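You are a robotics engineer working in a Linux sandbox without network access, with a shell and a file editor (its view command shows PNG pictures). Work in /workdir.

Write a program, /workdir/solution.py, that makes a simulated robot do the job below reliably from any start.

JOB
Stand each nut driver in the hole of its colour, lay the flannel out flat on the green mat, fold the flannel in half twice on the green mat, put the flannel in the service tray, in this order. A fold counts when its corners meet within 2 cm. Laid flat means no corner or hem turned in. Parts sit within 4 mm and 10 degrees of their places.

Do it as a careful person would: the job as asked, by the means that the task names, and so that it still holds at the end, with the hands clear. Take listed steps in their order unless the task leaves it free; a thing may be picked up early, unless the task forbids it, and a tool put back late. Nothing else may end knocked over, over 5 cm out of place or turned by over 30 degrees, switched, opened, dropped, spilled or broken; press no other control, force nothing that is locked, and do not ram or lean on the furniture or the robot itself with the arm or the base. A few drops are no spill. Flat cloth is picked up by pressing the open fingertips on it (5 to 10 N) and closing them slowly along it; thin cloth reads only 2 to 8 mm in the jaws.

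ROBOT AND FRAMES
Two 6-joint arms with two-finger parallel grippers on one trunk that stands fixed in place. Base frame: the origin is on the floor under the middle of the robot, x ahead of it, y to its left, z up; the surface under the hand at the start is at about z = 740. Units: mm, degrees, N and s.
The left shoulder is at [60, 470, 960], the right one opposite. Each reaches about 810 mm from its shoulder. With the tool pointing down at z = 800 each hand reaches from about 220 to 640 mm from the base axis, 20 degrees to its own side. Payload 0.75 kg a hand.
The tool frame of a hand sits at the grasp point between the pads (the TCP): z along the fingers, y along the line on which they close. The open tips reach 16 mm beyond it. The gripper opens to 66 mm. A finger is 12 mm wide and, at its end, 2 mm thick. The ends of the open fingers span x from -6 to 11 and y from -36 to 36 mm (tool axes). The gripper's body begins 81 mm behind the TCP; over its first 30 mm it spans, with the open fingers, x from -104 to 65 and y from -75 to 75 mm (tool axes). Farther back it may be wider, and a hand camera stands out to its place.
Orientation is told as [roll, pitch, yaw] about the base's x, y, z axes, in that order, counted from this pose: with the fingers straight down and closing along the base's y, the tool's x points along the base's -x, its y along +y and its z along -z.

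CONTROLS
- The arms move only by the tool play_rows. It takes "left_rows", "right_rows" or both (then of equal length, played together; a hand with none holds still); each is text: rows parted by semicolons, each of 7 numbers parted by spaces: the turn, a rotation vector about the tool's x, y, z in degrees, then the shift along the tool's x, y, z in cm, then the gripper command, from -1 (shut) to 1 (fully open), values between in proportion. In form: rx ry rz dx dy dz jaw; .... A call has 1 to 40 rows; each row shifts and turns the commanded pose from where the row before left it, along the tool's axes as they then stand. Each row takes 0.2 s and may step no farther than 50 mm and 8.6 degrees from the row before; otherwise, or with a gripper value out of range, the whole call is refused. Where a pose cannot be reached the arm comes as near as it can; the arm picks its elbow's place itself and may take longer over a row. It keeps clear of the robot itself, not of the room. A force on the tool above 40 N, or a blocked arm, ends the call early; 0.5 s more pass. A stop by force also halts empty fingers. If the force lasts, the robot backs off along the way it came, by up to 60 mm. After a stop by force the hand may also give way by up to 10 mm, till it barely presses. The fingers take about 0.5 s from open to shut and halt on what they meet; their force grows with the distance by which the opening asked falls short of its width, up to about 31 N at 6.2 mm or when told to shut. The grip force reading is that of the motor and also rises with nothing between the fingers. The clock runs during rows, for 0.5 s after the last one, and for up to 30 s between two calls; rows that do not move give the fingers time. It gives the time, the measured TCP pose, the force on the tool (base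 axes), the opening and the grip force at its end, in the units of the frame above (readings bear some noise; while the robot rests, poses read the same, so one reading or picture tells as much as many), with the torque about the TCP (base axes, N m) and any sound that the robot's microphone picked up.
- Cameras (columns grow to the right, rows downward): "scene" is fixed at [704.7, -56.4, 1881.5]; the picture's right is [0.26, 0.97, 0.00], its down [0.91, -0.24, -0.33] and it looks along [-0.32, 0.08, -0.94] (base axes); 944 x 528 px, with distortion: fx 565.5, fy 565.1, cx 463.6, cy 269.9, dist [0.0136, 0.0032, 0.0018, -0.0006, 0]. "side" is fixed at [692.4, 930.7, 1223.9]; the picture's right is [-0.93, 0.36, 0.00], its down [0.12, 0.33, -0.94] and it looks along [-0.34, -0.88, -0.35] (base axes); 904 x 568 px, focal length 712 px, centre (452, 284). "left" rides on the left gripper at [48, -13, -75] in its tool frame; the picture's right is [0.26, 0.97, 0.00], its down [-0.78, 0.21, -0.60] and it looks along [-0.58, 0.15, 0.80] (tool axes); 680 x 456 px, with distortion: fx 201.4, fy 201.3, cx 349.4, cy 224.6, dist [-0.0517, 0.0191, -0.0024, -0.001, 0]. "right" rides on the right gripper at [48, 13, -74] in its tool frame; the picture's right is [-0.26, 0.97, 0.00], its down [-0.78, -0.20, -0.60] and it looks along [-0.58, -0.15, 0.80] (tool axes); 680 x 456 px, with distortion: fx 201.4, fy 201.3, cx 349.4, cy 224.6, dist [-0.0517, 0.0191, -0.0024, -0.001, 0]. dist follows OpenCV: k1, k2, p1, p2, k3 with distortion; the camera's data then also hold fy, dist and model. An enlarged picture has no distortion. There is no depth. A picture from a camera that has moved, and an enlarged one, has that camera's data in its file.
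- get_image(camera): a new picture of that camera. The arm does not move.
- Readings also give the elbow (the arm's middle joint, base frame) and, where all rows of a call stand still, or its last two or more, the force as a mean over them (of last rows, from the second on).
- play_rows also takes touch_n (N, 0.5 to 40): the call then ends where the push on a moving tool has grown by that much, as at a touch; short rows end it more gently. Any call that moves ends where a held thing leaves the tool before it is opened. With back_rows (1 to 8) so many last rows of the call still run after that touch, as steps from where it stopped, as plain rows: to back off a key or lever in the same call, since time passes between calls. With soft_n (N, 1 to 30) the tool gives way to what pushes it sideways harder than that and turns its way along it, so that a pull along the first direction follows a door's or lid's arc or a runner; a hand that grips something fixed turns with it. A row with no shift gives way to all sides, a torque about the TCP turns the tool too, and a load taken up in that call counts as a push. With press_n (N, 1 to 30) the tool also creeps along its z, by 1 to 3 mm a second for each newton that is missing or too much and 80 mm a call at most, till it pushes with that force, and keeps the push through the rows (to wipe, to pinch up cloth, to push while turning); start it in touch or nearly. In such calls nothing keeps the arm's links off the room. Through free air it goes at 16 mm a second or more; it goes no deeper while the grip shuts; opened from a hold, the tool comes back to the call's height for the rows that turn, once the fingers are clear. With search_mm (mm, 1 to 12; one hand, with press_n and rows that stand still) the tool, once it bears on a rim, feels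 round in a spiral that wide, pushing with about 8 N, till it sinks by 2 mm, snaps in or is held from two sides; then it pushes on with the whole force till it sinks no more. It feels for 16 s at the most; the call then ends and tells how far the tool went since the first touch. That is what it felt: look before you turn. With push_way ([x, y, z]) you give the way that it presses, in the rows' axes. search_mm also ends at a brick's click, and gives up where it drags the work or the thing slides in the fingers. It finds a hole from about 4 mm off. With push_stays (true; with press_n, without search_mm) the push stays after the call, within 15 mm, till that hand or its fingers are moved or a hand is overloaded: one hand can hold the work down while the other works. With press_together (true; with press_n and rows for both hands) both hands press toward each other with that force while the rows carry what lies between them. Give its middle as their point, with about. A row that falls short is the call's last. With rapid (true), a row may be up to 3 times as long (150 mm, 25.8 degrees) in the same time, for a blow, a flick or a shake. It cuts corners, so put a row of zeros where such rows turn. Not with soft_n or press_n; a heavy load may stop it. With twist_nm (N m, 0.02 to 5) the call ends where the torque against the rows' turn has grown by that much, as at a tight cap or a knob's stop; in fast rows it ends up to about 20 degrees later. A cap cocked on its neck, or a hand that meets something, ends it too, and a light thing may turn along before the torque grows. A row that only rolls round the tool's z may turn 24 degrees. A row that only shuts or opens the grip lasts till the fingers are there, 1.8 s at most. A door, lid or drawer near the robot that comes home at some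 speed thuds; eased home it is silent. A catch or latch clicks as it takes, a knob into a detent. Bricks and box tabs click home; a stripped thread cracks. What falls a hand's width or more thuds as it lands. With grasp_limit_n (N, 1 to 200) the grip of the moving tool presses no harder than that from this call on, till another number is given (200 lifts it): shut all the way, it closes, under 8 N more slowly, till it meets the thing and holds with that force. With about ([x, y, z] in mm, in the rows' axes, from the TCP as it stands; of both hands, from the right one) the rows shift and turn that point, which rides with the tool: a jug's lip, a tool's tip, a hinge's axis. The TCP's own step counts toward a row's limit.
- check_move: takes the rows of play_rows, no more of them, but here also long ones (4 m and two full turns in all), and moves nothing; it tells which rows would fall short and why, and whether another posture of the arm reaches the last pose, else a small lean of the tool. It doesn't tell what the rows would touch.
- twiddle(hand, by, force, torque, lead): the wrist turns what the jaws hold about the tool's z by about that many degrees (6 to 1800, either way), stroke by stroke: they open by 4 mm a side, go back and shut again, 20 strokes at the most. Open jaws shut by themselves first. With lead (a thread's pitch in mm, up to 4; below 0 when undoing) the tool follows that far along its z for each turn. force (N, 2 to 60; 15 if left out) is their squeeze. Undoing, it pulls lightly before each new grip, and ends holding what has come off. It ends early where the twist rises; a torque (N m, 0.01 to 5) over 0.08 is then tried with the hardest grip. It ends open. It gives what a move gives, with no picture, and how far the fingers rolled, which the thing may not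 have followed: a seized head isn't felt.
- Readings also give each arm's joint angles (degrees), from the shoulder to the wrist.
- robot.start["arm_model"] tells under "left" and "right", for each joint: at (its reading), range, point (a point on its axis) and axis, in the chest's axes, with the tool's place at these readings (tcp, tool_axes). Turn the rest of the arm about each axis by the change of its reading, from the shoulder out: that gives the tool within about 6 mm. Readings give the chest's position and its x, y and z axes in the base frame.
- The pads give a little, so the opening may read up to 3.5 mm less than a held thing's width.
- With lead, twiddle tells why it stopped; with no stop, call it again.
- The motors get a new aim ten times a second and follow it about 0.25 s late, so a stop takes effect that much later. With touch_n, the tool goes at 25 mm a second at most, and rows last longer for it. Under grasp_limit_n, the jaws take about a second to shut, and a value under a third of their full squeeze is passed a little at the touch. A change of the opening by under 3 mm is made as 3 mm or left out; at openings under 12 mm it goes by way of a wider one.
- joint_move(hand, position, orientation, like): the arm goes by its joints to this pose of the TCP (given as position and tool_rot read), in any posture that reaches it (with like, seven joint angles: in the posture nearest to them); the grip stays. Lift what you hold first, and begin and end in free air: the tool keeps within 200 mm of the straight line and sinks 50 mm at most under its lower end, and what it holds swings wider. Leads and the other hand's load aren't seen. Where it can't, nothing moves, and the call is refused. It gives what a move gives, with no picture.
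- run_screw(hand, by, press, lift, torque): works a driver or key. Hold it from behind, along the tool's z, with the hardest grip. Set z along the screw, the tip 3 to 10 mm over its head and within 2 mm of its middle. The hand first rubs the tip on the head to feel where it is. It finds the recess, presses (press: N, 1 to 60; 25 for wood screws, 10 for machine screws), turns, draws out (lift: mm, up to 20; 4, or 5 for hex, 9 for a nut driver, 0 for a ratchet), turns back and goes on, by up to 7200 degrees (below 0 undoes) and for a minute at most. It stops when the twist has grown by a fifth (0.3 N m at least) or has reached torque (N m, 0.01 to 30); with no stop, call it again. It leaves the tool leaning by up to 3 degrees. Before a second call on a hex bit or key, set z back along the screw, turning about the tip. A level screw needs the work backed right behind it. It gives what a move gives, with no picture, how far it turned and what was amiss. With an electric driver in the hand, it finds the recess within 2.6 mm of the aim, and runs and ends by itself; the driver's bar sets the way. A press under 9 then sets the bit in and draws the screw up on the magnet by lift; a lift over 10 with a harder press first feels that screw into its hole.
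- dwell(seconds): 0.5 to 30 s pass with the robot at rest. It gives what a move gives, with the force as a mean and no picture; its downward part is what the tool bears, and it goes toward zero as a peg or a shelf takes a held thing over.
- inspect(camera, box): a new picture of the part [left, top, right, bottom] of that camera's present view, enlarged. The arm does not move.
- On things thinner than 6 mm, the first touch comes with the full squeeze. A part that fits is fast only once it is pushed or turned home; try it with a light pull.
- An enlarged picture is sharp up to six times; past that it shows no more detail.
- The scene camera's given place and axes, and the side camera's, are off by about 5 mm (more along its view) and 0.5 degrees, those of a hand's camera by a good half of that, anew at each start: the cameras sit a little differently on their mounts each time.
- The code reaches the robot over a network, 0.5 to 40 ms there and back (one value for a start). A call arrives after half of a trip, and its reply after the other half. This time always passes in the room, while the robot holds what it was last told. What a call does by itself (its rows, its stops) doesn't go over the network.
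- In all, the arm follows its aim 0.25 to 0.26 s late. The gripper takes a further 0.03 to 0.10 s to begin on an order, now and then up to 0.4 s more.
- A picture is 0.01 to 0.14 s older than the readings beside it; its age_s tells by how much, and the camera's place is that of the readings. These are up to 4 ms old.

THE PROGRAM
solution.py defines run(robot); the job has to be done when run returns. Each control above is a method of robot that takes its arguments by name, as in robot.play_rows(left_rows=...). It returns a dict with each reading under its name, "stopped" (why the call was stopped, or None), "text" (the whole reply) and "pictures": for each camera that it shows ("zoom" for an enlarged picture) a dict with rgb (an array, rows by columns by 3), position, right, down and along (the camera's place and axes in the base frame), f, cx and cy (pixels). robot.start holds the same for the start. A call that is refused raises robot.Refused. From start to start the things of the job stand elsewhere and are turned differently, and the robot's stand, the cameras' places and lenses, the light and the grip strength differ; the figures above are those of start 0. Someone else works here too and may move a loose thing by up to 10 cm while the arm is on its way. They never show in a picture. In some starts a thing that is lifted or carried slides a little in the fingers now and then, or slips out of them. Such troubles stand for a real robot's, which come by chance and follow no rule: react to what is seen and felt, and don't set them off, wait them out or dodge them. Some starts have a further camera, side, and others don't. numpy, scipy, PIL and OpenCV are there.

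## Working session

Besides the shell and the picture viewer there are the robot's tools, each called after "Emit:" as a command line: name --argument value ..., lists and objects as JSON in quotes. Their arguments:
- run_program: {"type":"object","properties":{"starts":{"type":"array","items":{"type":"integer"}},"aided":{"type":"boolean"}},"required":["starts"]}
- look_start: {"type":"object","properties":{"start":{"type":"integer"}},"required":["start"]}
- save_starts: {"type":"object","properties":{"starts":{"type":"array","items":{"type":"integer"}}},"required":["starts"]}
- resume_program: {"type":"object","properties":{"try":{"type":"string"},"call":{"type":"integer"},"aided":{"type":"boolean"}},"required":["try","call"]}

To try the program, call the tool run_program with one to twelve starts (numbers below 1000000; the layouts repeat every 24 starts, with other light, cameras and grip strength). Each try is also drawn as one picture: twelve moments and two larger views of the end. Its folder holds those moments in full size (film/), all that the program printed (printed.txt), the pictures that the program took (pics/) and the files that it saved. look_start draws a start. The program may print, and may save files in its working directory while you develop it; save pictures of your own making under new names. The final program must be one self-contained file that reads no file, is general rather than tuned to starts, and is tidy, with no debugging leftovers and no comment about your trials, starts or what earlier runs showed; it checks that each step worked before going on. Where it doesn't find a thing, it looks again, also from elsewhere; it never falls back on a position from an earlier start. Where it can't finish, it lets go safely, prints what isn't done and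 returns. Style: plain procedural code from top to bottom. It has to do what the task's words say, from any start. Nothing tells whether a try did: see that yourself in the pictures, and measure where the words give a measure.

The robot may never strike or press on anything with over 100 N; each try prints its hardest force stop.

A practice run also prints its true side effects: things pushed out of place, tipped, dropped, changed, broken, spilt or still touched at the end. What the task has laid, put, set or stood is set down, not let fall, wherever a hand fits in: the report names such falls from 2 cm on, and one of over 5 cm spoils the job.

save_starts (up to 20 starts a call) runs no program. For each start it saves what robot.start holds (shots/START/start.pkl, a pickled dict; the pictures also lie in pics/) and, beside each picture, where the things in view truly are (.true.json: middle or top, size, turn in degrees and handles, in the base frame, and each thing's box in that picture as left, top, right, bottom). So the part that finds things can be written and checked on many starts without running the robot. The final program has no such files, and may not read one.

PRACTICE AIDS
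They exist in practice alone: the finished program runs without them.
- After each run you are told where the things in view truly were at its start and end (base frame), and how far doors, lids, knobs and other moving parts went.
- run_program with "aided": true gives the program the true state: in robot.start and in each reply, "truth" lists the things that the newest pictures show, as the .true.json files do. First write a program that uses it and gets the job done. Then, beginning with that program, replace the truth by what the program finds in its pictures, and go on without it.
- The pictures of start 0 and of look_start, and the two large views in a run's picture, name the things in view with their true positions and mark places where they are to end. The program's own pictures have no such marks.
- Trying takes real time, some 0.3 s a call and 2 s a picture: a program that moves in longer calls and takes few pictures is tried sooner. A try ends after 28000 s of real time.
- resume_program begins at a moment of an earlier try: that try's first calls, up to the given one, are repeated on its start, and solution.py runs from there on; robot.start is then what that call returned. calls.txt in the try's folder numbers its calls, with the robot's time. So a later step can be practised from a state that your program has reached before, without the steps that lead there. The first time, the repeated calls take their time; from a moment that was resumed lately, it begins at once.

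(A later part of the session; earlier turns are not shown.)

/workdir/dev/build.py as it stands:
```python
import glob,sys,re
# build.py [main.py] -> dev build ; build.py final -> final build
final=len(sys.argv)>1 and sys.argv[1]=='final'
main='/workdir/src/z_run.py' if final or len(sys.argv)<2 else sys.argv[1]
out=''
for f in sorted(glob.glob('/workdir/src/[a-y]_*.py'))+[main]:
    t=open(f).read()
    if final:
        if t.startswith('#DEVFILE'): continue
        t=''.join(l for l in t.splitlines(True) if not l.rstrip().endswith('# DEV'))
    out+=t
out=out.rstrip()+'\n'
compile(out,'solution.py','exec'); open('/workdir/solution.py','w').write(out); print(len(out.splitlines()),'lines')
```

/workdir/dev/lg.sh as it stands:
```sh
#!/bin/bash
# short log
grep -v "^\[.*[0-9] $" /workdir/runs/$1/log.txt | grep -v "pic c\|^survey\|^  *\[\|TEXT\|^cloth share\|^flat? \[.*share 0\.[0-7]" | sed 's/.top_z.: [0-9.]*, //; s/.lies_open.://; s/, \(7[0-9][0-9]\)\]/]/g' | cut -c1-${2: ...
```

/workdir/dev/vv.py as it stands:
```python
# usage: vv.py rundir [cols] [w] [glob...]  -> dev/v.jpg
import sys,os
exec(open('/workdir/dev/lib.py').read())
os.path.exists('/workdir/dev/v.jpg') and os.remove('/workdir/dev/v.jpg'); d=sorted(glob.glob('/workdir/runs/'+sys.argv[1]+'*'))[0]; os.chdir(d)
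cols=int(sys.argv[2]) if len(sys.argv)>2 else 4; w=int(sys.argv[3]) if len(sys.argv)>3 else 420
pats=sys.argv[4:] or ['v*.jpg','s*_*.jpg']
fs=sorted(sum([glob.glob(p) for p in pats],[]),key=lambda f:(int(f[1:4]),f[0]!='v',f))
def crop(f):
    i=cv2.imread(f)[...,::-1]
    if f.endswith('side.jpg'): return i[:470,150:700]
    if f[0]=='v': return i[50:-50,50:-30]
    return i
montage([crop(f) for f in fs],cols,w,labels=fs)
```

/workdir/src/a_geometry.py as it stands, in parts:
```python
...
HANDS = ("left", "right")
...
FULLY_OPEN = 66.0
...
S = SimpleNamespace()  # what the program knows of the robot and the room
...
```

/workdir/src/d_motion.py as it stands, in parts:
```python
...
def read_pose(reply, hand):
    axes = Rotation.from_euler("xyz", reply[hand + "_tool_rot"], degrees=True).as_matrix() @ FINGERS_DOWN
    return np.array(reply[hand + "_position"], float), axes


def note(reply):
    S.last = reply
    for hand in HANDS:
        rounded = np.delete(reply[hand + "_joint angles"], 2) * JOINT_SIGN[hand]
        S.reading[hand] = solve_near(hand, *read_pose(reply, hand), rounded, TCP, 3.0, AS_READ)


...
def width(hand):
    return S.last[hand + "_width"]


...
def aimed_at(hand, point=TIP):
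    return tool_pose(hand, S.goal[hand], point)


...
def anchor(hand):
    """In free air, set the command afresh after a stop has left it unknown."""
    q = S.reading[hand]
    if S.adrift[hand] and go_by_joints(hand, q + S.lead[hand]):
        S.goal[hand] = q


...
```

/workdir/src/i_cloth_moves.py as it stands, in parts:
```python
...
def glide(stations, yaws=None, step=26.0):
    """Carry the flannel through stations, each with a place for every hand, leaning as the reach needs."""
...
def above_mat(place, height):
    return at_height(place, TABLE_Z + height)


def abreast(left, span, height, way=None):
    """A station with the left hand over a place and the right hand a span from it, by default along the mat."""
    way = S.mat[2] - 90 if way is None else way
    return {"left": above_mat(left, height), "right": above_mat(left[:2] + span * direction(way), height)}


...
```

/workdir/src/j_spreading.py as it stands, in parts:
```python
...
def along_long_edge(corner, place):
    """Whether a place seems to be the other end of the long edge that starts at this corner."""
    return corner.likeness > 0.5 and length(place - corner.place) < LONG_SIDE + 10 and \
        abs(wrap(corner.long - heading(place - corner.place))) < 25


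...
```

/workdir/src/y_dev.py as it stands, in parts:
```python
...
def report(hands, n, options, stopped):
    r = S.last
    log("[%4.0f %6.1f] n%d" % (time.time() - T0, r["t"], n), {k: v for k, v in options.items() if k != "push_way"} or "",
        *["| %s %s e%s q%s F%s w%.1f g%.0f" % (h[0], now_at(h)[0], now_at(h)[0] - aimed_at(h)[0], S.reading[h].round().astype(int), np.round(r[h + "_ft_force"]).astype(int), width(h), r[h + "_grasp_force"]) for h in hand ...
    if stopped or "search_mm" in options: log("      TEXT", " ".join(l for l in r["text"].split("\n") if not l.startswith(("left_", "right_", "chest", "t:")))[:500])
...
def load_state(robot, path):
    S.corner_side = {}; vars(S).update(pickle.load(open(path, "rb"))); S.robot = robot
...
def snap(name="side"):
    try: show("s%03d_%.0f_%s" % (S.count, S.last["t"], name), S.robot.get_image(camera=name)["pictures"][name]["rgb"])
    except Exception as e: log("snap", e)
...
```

View /workdir/dev/v.jpg

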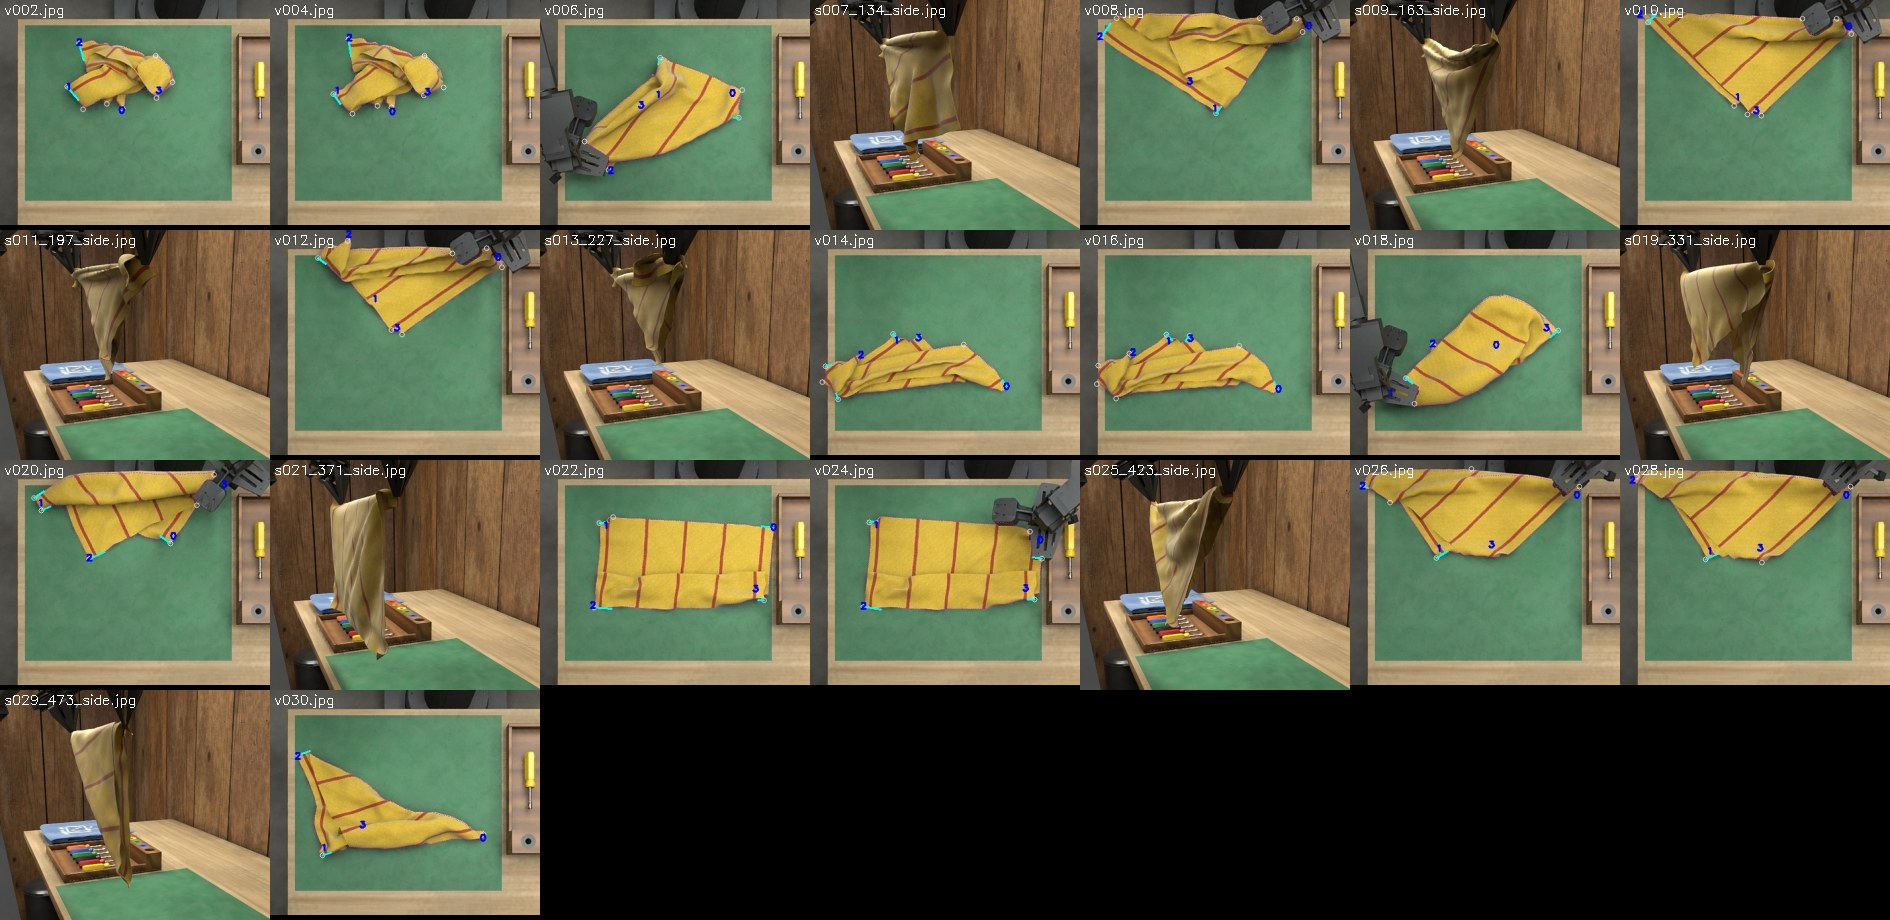

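```bash
cd /workdir && for s in 2 14; do dev/lg.sh 023_start$s 110 | grep -v "^grip\|TRUTH\|HELD pinch True\|^  \|Trace" | sed 's/likeness //' | tr '\n' ';'; echo; python3 dev/vv.py 023_start$s 8 240; cp dev/v.jpg dev/v_$s.jpg; done; python3 -c "
import cv2,numpy as np
cv2.imwrite('/workdir/dev/v.jpg',np.vstack([cv2.imread('/workdir/dev/v_%d.jpg'%s) for s in (2,14)]))"
```

```text
shades [[ 37.2  63.3  26.4];STATE surveyed t 74.0;STATE round0 t 82.2;take right [ 450.4 -406.3] 1.00 long False;HELD pinch False 0.0;take right [ 353.8 -335. ] 1.00 long False;MISHAP the left hand found no corner to take;STATE round1 t 135.9;take right [ 309.4 -176.3] 0.81 long False;[ 171  144.1] n8 {'press_n': 7.0} | r [ 325.9 -193.3  742.1] e[-1.5  3.   0.1] q[ 46  29 112   2  39 -16] F[-2;HELD pinch False 0.0;take right [ 311.4 -177.7] 0.87 long False;MISHAP the left hand found no corner to take;STATE round2 t 188.9;take right [ 360.7 -174.5] 0.90 long False;MISHAP the flannel has slipped out;STATE round3 t 222.3;take right [ 219.8 -164. ] 0.37 long False;[ 315  229.8] n8 {'press_n': 7.0} | r [ 247.4 -163.5  743.3] e[-0.4  0.5  1.3] q[ 59  26 118   2  36 -46] F[1 ;joint move refused it found no way there; nothing moved;HELD pinch False 0.0;take right [ 218.4 -164.2] 0.41 long False;HELD pinch False 0.0;take right [366.2 -70. ] 0.55 long False;MISHAP the left hand found no corner to take;STATE round4 t 295.0;take right [ 286.3 -313. ] 0.91 long False;MISHAP the left hand found no corner to take;STATE round5 t 327.1;take right [ 311.7 -228.9] 0.63 long False;MISHAP the left hand found no corner to take;STATE round6 t 361.0;take right [ 326.4 -145.6] 0.96 long False;MISHAP the left hand found no corner to take;STATE round7 t 397.0;take right [ 510.9 -398. ] 0.66 long False;MISHAP the left hand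 found no corner to take;STATE round8 t 438.4;take right [ 515.3 -424.5] 0.33 long False;MISHAP the left hand found no corner to take;STATE round9 t 476.8;take right [ 385.  -207.6] 0.86 long False;[ 828  488.9] n4  | r [ 398.3 -232.3  763.7] e[-1.7 -1.5 -4.3] q[ 34  30 105   2  45  44] F[ 1 -1 -1] w0.0 g24;HELD pinch False 0.0;take right [ 389.1 -196.1] 0.91 long False;MISHAP the left hand found no corner to take;STATE round10 t 535.6;<run_path>.Trouble: the flannel could not be laid flat;;
shades [[ 35.9  62.1  35. ];STATE surveyed t 61.6;STATE round0 t 67.1;take right [210.2  -1.9] 1.00 long False;[  68   79.0] n8 {'press_n': 7.0} | r [232.7  15.2 743.1] e[-1.5 -3.   1.1] q[70 48 72  1 58  1] F[-1 -6  8] w;[  71   80.4] n7 {'press_n': 7.0} | r [233.   16.3 742.8] e[-1.2 -1.8  0.8] q[70 49 72  1 57  1] F[-1 -5 10] w;HELD pinch False 0.0;take right [205.5   2.5] 1.00 long False;[  91  102.4] n14  | r [229.8  15.9 747. ] e[-1.7 -2.6  5. ] q[ 68  42  85  13  42 -55] F[0 1 4] w37.9 g0 fell;joint move refused it found no way there; nothing moved;[  92  103.1] n8 {'press_n': 7.0} | r [229.8  15.6 746.8] e[-0.  -0.2 -0.2] q[ 68  42  85  13  42 -55] F[-1  2;joint move refused it found no way there; nothing moved;HELD pinch False 0.0;take right [210.5  -2.5] 1.00 long False;take left [235.8 198.4] 0.57 long False;[ 163  146.9] n8 {'press_n': 7.0} | l [245.9 173.4 743. ] e[ 2.1 -1.   1. ] q[-58  25 120   1  32 -56] F[0 1 4;SPAN 456.65589408700004;draw in [424.5 232.9] 179.89759031817198 run 190.0 190.0;take right [ 248.7 -211.6] 1.00 long False;[ 224  178.4] n8 {'press_n': 7.0} | r [ 236.7 -183.1  745.5] e[2.  2.6 3.5] q[ 58  23 123   1  31  -7] F[-2 -1;joint move refused it found no way there; nothing moved;HELD pinch False 0.0;take right [ 248.9 -211.8] 0.99 long False;SPAN 457.9132830508068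;draw in [424.5 232.9] 179.89759031817198 run 190.0 190.0;take right [ 207.8 -187.3] 0.66 long False;[ 342  226.2] n8  | r [ 223.3 -161.8  769.6] e[ 1.4 -0.5 27.6] q[ 58  20 123  14  33 -86] F[1 1 3] w37.7 g0 fe;joint move refused it found no way there; nothing moved;[ 344  226.9] n8 {'press_n': 7.0} | r [ 223.3 -161.8  768.7] e[ 0.1 -0.  -0.9] q[ 58  20 123  14  33 -86] F[0 ;[ 356  235.0] n7 {'press_n': 7.0} | r [ 222.2 -162.5  745. ] e[ -1.   -0.6 -24.5] q[ 58  24 123  16  29 -88] F;HELD pinch False 0.0;take right [ 207.9 -193.6] 0.63 long False;[ 387  252.2] n8  | r [ 215.7 -165.4  770.6] e[-0.2  0.2 28.6] q[  59   19  123   15   35 -101] F[1 1 3] w37.9;joint move refused it found no way there; nothing moved;[ 388  252.9] n8 {'press_n': 7.0} | r [ 215.7 -165.6  770.5] e[-0.  -0.2 -0.1] q[  59   19  123   15   35 -101;joint move refused it found no way there; nothing moved;HELD pinch False 0.0;take right [ 208.9 -194. ] 0.61 long False;[ 421  269.3] n8  | r [ 216.5 -165.3  761.2] e[-0.4  0.7 19.2] q[  48   20  134   64   27 -127] F[-2 -5  4] w3;joint move refused it found no way there; nothing moved;[ 422  270.1] n8 {'press_n': 7.0} | r [ 216.6 -165.1  761.2] e[ 0.1  0.2 -0. ] q[  48   20  134   64   27 -127;joint move refused it found no way there; nothing moved;HELD pinch False 0.0;take right [ 209.3 -193.6] 0.62 long False;SPAN 452.78158781856087;draw in [424.5 232.9] 179.89759031817198 run 190.0 190.0;take right [ 177.4 -155.3] 0.70 long True;[ 523  322.0] n8  | r [ 201.9 -139.6  789.3] e[ 2.5 -0.3 47.3] q[  58   20  118   24   43 -115] F[2 0 4] w37.9;joint move refused it found no way there; nothing moved;[ 524  322.7] n8 {'press_n': 7.0} | r [ 201.1 -139.6  787.3] e[-0.8  0.  -2. ] q[  58   20  118   24   43 -115;HELD pinch False 0.0;take right [ 214.9 -188.1] 0.64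 long False;[ 562  341.1] n8  | r [ 227.3 -166.2  751.2] e[-1.5 -2.2  9.2] q[ 55  21 126  24  26 -82] F[ 0 -1  3] w37.9 g0;joint move refused it found no way there; nothing moved;[ 564  341.8] n8 {'press_n': 7.0} | r [ 227.3 -166.1  751. ] e[ 0.   0.1 -0.2] q[ 55  22 126  24  26 -82] F[ 0;[ 566  343.3] n7 {'press_n': 7.0} | r [ 227.7 -165.4  750.8] e[ 0.4  0.9 -0.4] q[ 56  22 126  23  26 -81] F[ 0;[ 570  345.4] n6 {'press_n': 7.0} | r [ 227.3 -164.7  749.7] e[-0.   1.6 -1.5] q[ 56  22 126  24  26 -82] F[ 1;[ 573  347.6] n5 {'press_n': 7.0} | r [ 226.6 -165.6  749.4] e[-0.7  0.6 -1.8] q[ 56  22 126  24  26 -82] F[1 ;[ 577  349.7] n4 {'press_n': 7.0} | r [ 226.9 -166.8  749. ] e[-0.4 -0.6 -2.2] q[ 56  22 126  23  26 -81] F[ 1;[ 581  351.9] n3 {'press_n': 7.0} | r [ 226.  -165.7  749. ] e[-1.3  0.5 -2.2] q[ 56  22 126  24  26 -81] F[ 0;[ 593  358.1] n2 {'press_n': 7.0} | r [ 225.9 -166.2  748.7] e[-1.4  0.  -2.5] q[ 56  22 126  23  26 -81] F[ 0;[ 595  359.6] n1 {'press_n': 7.0} | r [ 226.  -166.5  748.7] e[-1.4 -0.2 -2.5] q[ 56  22 126  23  26 -81] F[ 0;SPAN 453.1193821823419;STATE round1 t 384.5;take right [311.2 -65.8] 1.00 long False;take left [263.9 -26.2] 0.96 long True;HELD pinch False 0.0;take left [264.8 -29.2] 0.98 long True;SPAN 358.4368462898983;STATE round2 t 472.1;take left [452.5 238.7] 0.97 long False;take right [ 274.  -142.8] 1.00 long True;SPAN 451.75658578781827;draw in [424.5 232.9] 179.89759031817198 run 190.0 190.0;take right [404.1 -52.4] 1.00 long True;SPAN 403.17196575051594;STATE round3 t 561.9;<run_path>.Trouble: the flannel could not be laid flat;;
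```

View /workdir/dev/v.jpg

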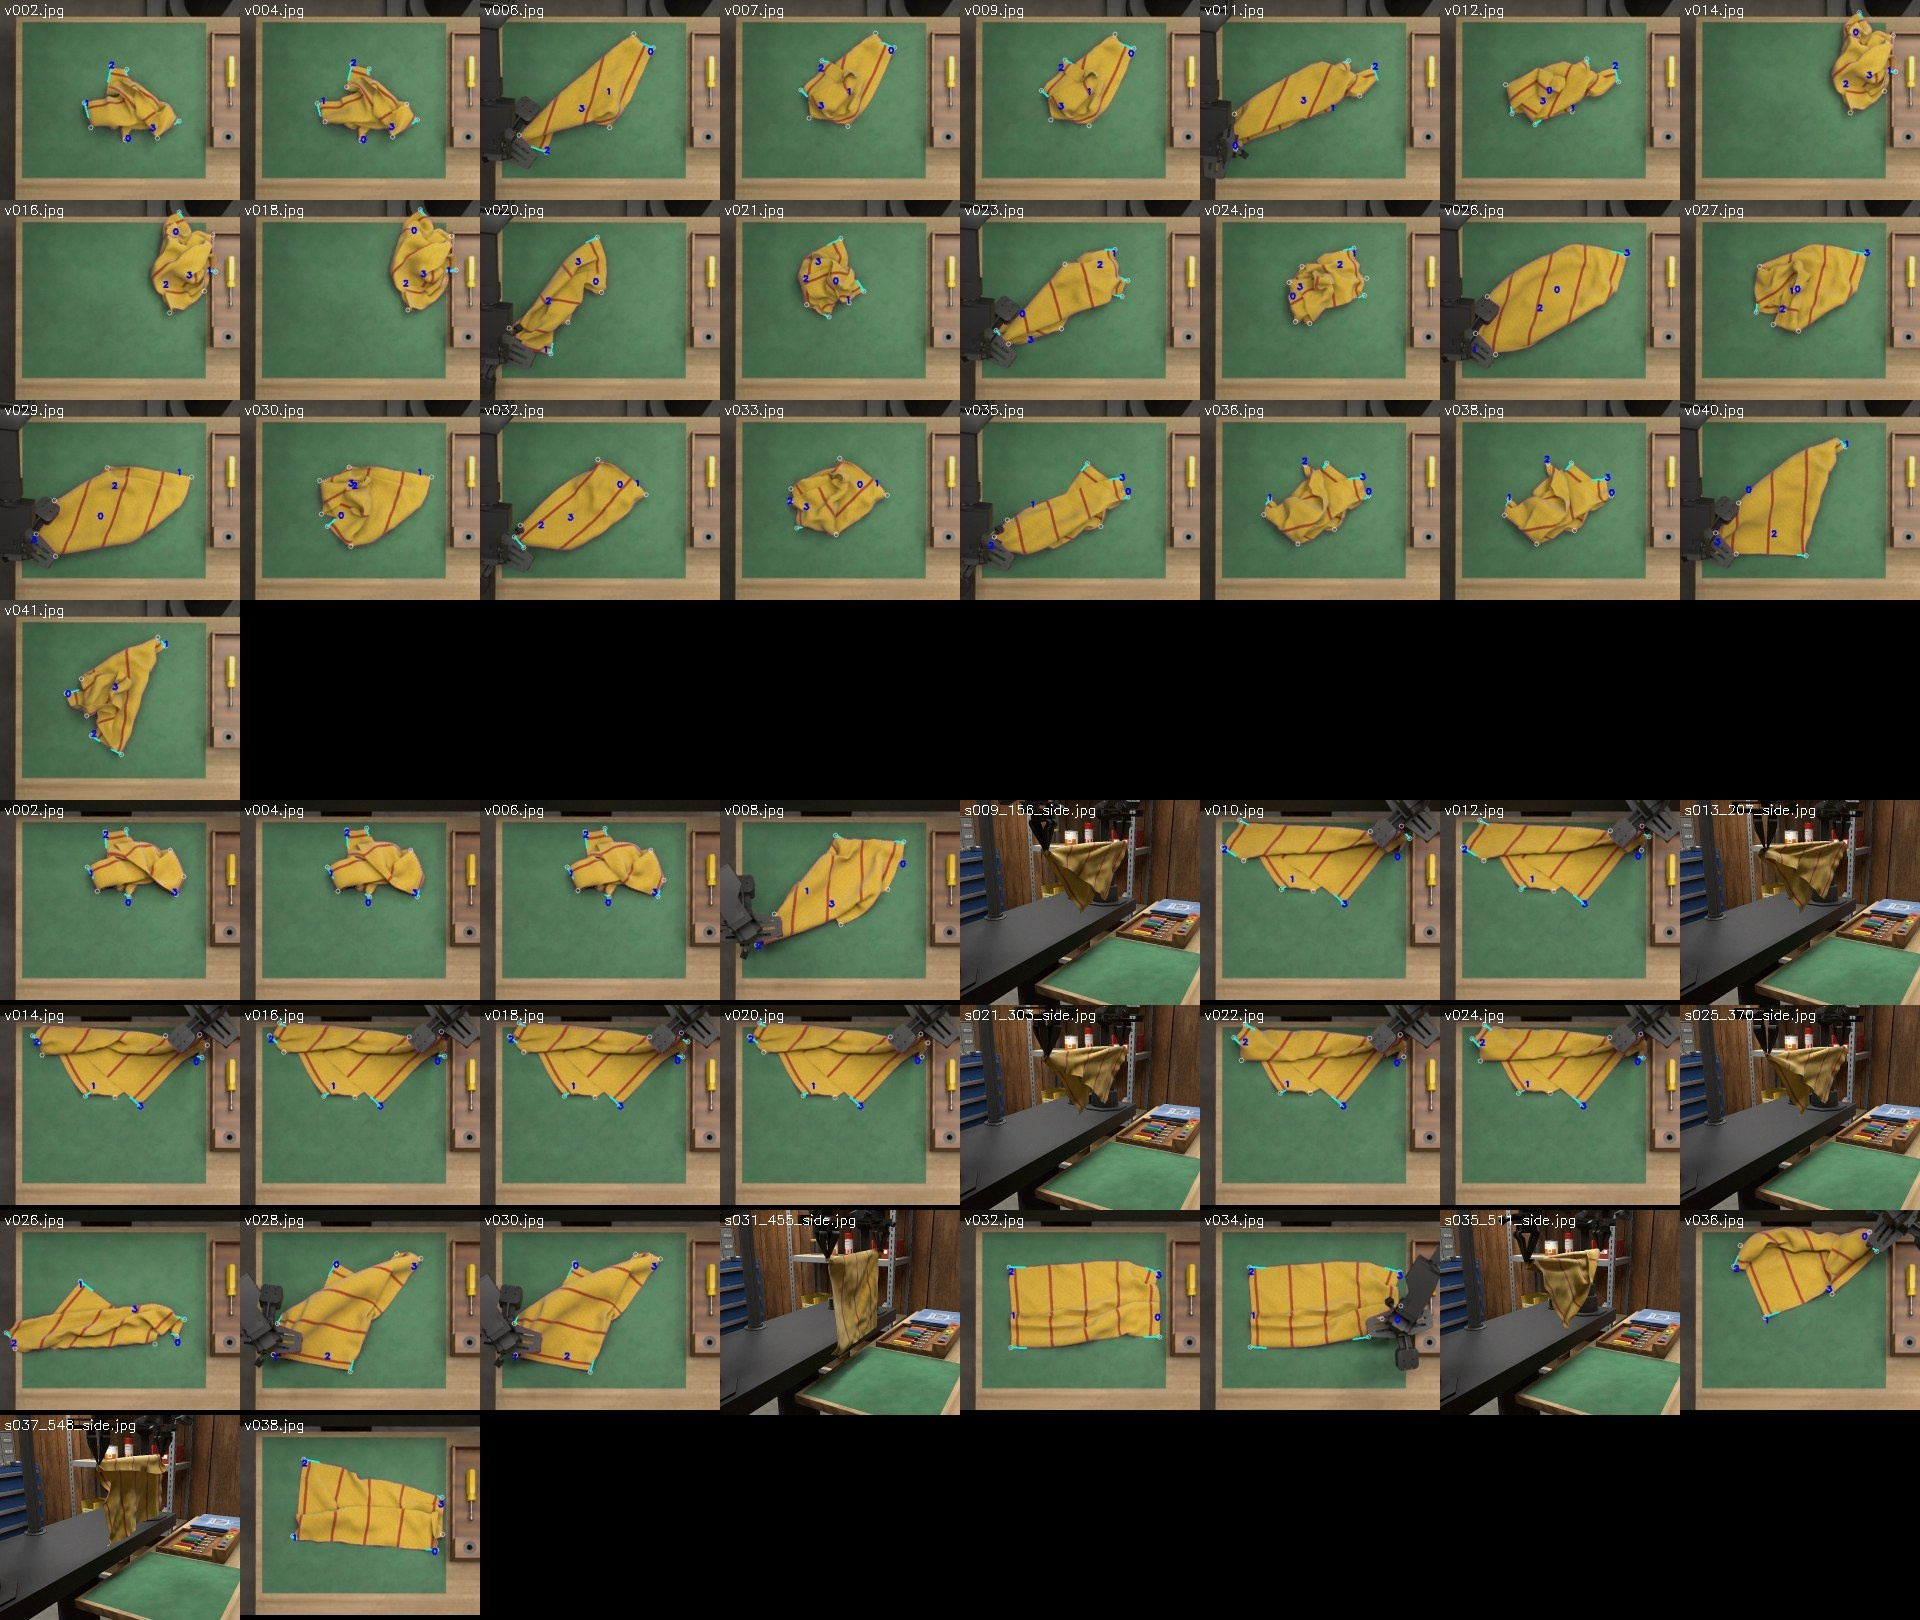

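```bash
cd /workdir && grep -n "TEXT" runs/023_start14/log.txt | cut -c1-420 | sed -n '1,6p'; grep -n "STATE surveyed" runs/023_start14/log.txt; awk '$0 ~ /61\.6/' runs/023_start14/calls.txt | cut -c1-100; grep -n "SPAN 368.16" -B2 runs/023_start0/log.txt | cut -c1-200; awk '$0 ~ /16[45]\.[0-9] /' runs/023_start0/calls.txt | cut -c1-100
```

```text
49:      TEXT right hand out of reach, approached as far as the arm can: row 1 (row 1: the arm would meet the robot's body; short by 0.0 mm and 0.0 degrees) right joints allow a turn about the tool's z of: [100.0, -10.0]
52:      TEXT right hand out of reach, approached as far as the arm can: row 1 (row 1: the arm would meet the robot's body; short by 0.0 mm and 0.0 degrees) right joints allow a turn about the tool's z of: [110.0, 0.0]
70:      TEXT right hand out of reach, approached as far as the arm can: row 14 (row 14: the arm would meet the robot's body; short by 6.0 mm and 0.0 degrees) right joints allow a turn about the tool's z of: [170.0, -10.0]
73:      TEXT right hand out of reach, approached as far as the arm can: row 1 (row 1: the arm would meet the robot's body; short by 0.0 mm and 0.0 degrees) right joints allow a turn about the tool's z of: [150.0, -10.0]
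106:      TEXT left joints allow a turn about the tool's z of: [90.0, -70.0] stopped in row 6 (left hand): the held thing left the tool; the commanded pose is now the measured one
130:      TEXT right hand out of reach, approached as far as the arm can: row 1 (row 1: the arm would meet the robot's body; short by 0.0 mm and 0.0 degrees) right joints allow a turn about the tool's z of: [110.0, 0.0]
35:STATE surveyed t 61.6
41 61.6 s play_rows
204 361.6 s play_rows
108-[ 255  164.2] n1  | l [ 299.    76.6 1148.1] e[0.1 3.7 8.1] q[-60  23  37   1 112  83] F[ -6   8 -10] w2.3 g24 | r [ 296.4 -286.  1140.6] e[-4.7  6.   0.6] q[ 34 -10  82   6 108 136] F[5 9 6] w1.7
109-[ 257  164.9] n1  | l [ 296.7   73.7 1147.8] e[-2.3  0.8  7.8] q[-61  23  37   1 111  83] F[ -6   5 -10] w2.6 g25 | r [ 295.9 -294.4 1140.7] e[-5.3 10.5  0.7] q[ 33 -11  83   6 108 135] F[ 6 11  6
110:SPAN 368.16764821566903
90 164.2 s play_rows
91 164.9 s play_rows
92 164.9 s get_image
```

```bash
cd /workdir && cat >> src/y_dev.py <<'EOF'
def take_over(robot, path):
    load_state(robot, path); note(robot.start); S.goal = dict(S.reading)
    for h in HANDS:
        S.command[h] = read_pose(robot.start, h); S.opening[h] = 0.0 if width(h) < 12 else FULLY_OPEN; S.adrift[h] = True; S.lead[h] = np.zeros(6); anchor(h)
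EOF
cat > dev/c10.py <<'EOF'


def shake(rows):
    out = {}
    for h in HANDS:
        R = S.command[h][1]
        out[h + "_rows"] = "; ".join("0 0 0 %.3f %.3f %.3f -1" % tuple(R.T @ np.array(r, float) / 10) for r in rows)
    note(S.robot.play_rows(rapid=True, **out)); report(HANDS, len(rows), {}, S.last["stopped"])
def run(robot):
    take_over(robot, "/workdir/runs/023_start0/round0.pkl"); snap()
    left = aimed_at("left")[0]
    glide([abreast(left, 240, 400)]); snap()
    glide([abreast(left, 360, 400)]); snap()
    glide([{"left": above_mat(left, 470), "right": above_mat(left + [0, -235, 0], 200)}]); snap()
    glide([abreast(left, 360, 400)]); snap()
    glide([{"left": above_mat(left, 200), "right": above_mat(left + [0, -235, 0], 470)}]); snap()
    glide([abreast(left + [60, 0, 0], 355, 400)]); snap()
    shake([(0, 0, -100), (0, 0, 100), (0, 0, -100), (0, 0, 100), (0, 0, 0)]); snap()
    shake([(80, 0, 0), (-80, 0, 0), (80, 0, 0), (-80, 0, 0), (0, 0, 0)]); snap()
EOF
python3 dev/build.py dev/c10.py
```

```text
1891 lines
```

Emit:
resume_program --try "runs/023_start0" --call 91

```text
start 0: the program ran to its end; ended at 182 s after 19 calls; force stops 0; side effects: flannel is still touched; picture: runs/024_start0/film.png
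truly, at the start (base frame, mm): service tray middle [413.0, 282.0, 769.0], turned -90.0 degrees; red nut driver middle [393.0, 213.0, 756.0], turned -90.0 degrees; orange nut driver middle [393.0, 397.0, 756.0], turned -90.0 degrees; yellow nut driver middle [393.0, 167.0, 756.0], turned -90.0 degrees; green nut driver middle [393.0, 305.0, 756.0], turned -90.0 degrees; blue nut driver middle [394.0, 351.0, 756.0], turned -90.0 degrees; black nut driver middle [393.0, 259.0, 756.0], turned -90.0 degrees; flannel middle [411.0, -124.0, 763.0], its own corners [[483.0, -144.0, 743.0], [396.0, -236.0, 744.0], [305.0, -163.0, 741.0], [476.0, -35.0, 741.0]], 19% lying open; green mat top [440.0, -128.0, 740.0], turned -90.0 degrees; service tray top [392.0, 282.0, 746.0], turned -90.0 degrees
truly, at the end (base frame, mm): service tray middle [413.0, 282.0, 769.0], turned -90.0 degrees; red nut driver middle [393.0, 213.0, 756.0], turned -90.0 degrees; orange nut driver middle [393.0, 397.0, 756.0], turned -90.0 degrees; yellow nut driver middle [393.0, 167.0, 756.0], turned -90.0 degrees; green nut driver middle [393.0, 305.0, 756.0], turned -90.0 degrees; blue nut driver middle [394.0, 351.0, 756.0], turned -90.0 degrees; black nut driver middle [393.0, 259.0, 756.0], turned -90.0 degrees; flannel middle [408.0, -115.0, 1070.0], its own corners [[401.0, 96.0, 1114.0], [443.0, -257.0, 1121.0], [447.0, -211.0, 846.0], [444.0, -169.0, 1104.0]], 14% lying open; green mat top [440.0, -128.0, 740.0], turned -90.0 degrees; service tray top [392.0, 282.0, 746.0], turned -90.0 degrees
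```

```bash
cd /workdir && ls runs | tail -1; dev/lg.sh $(ls runs | tail -1) 200; python3 dev/vv.py $(ls runs | tail -1) 5 330
```

```text
024_start0
```

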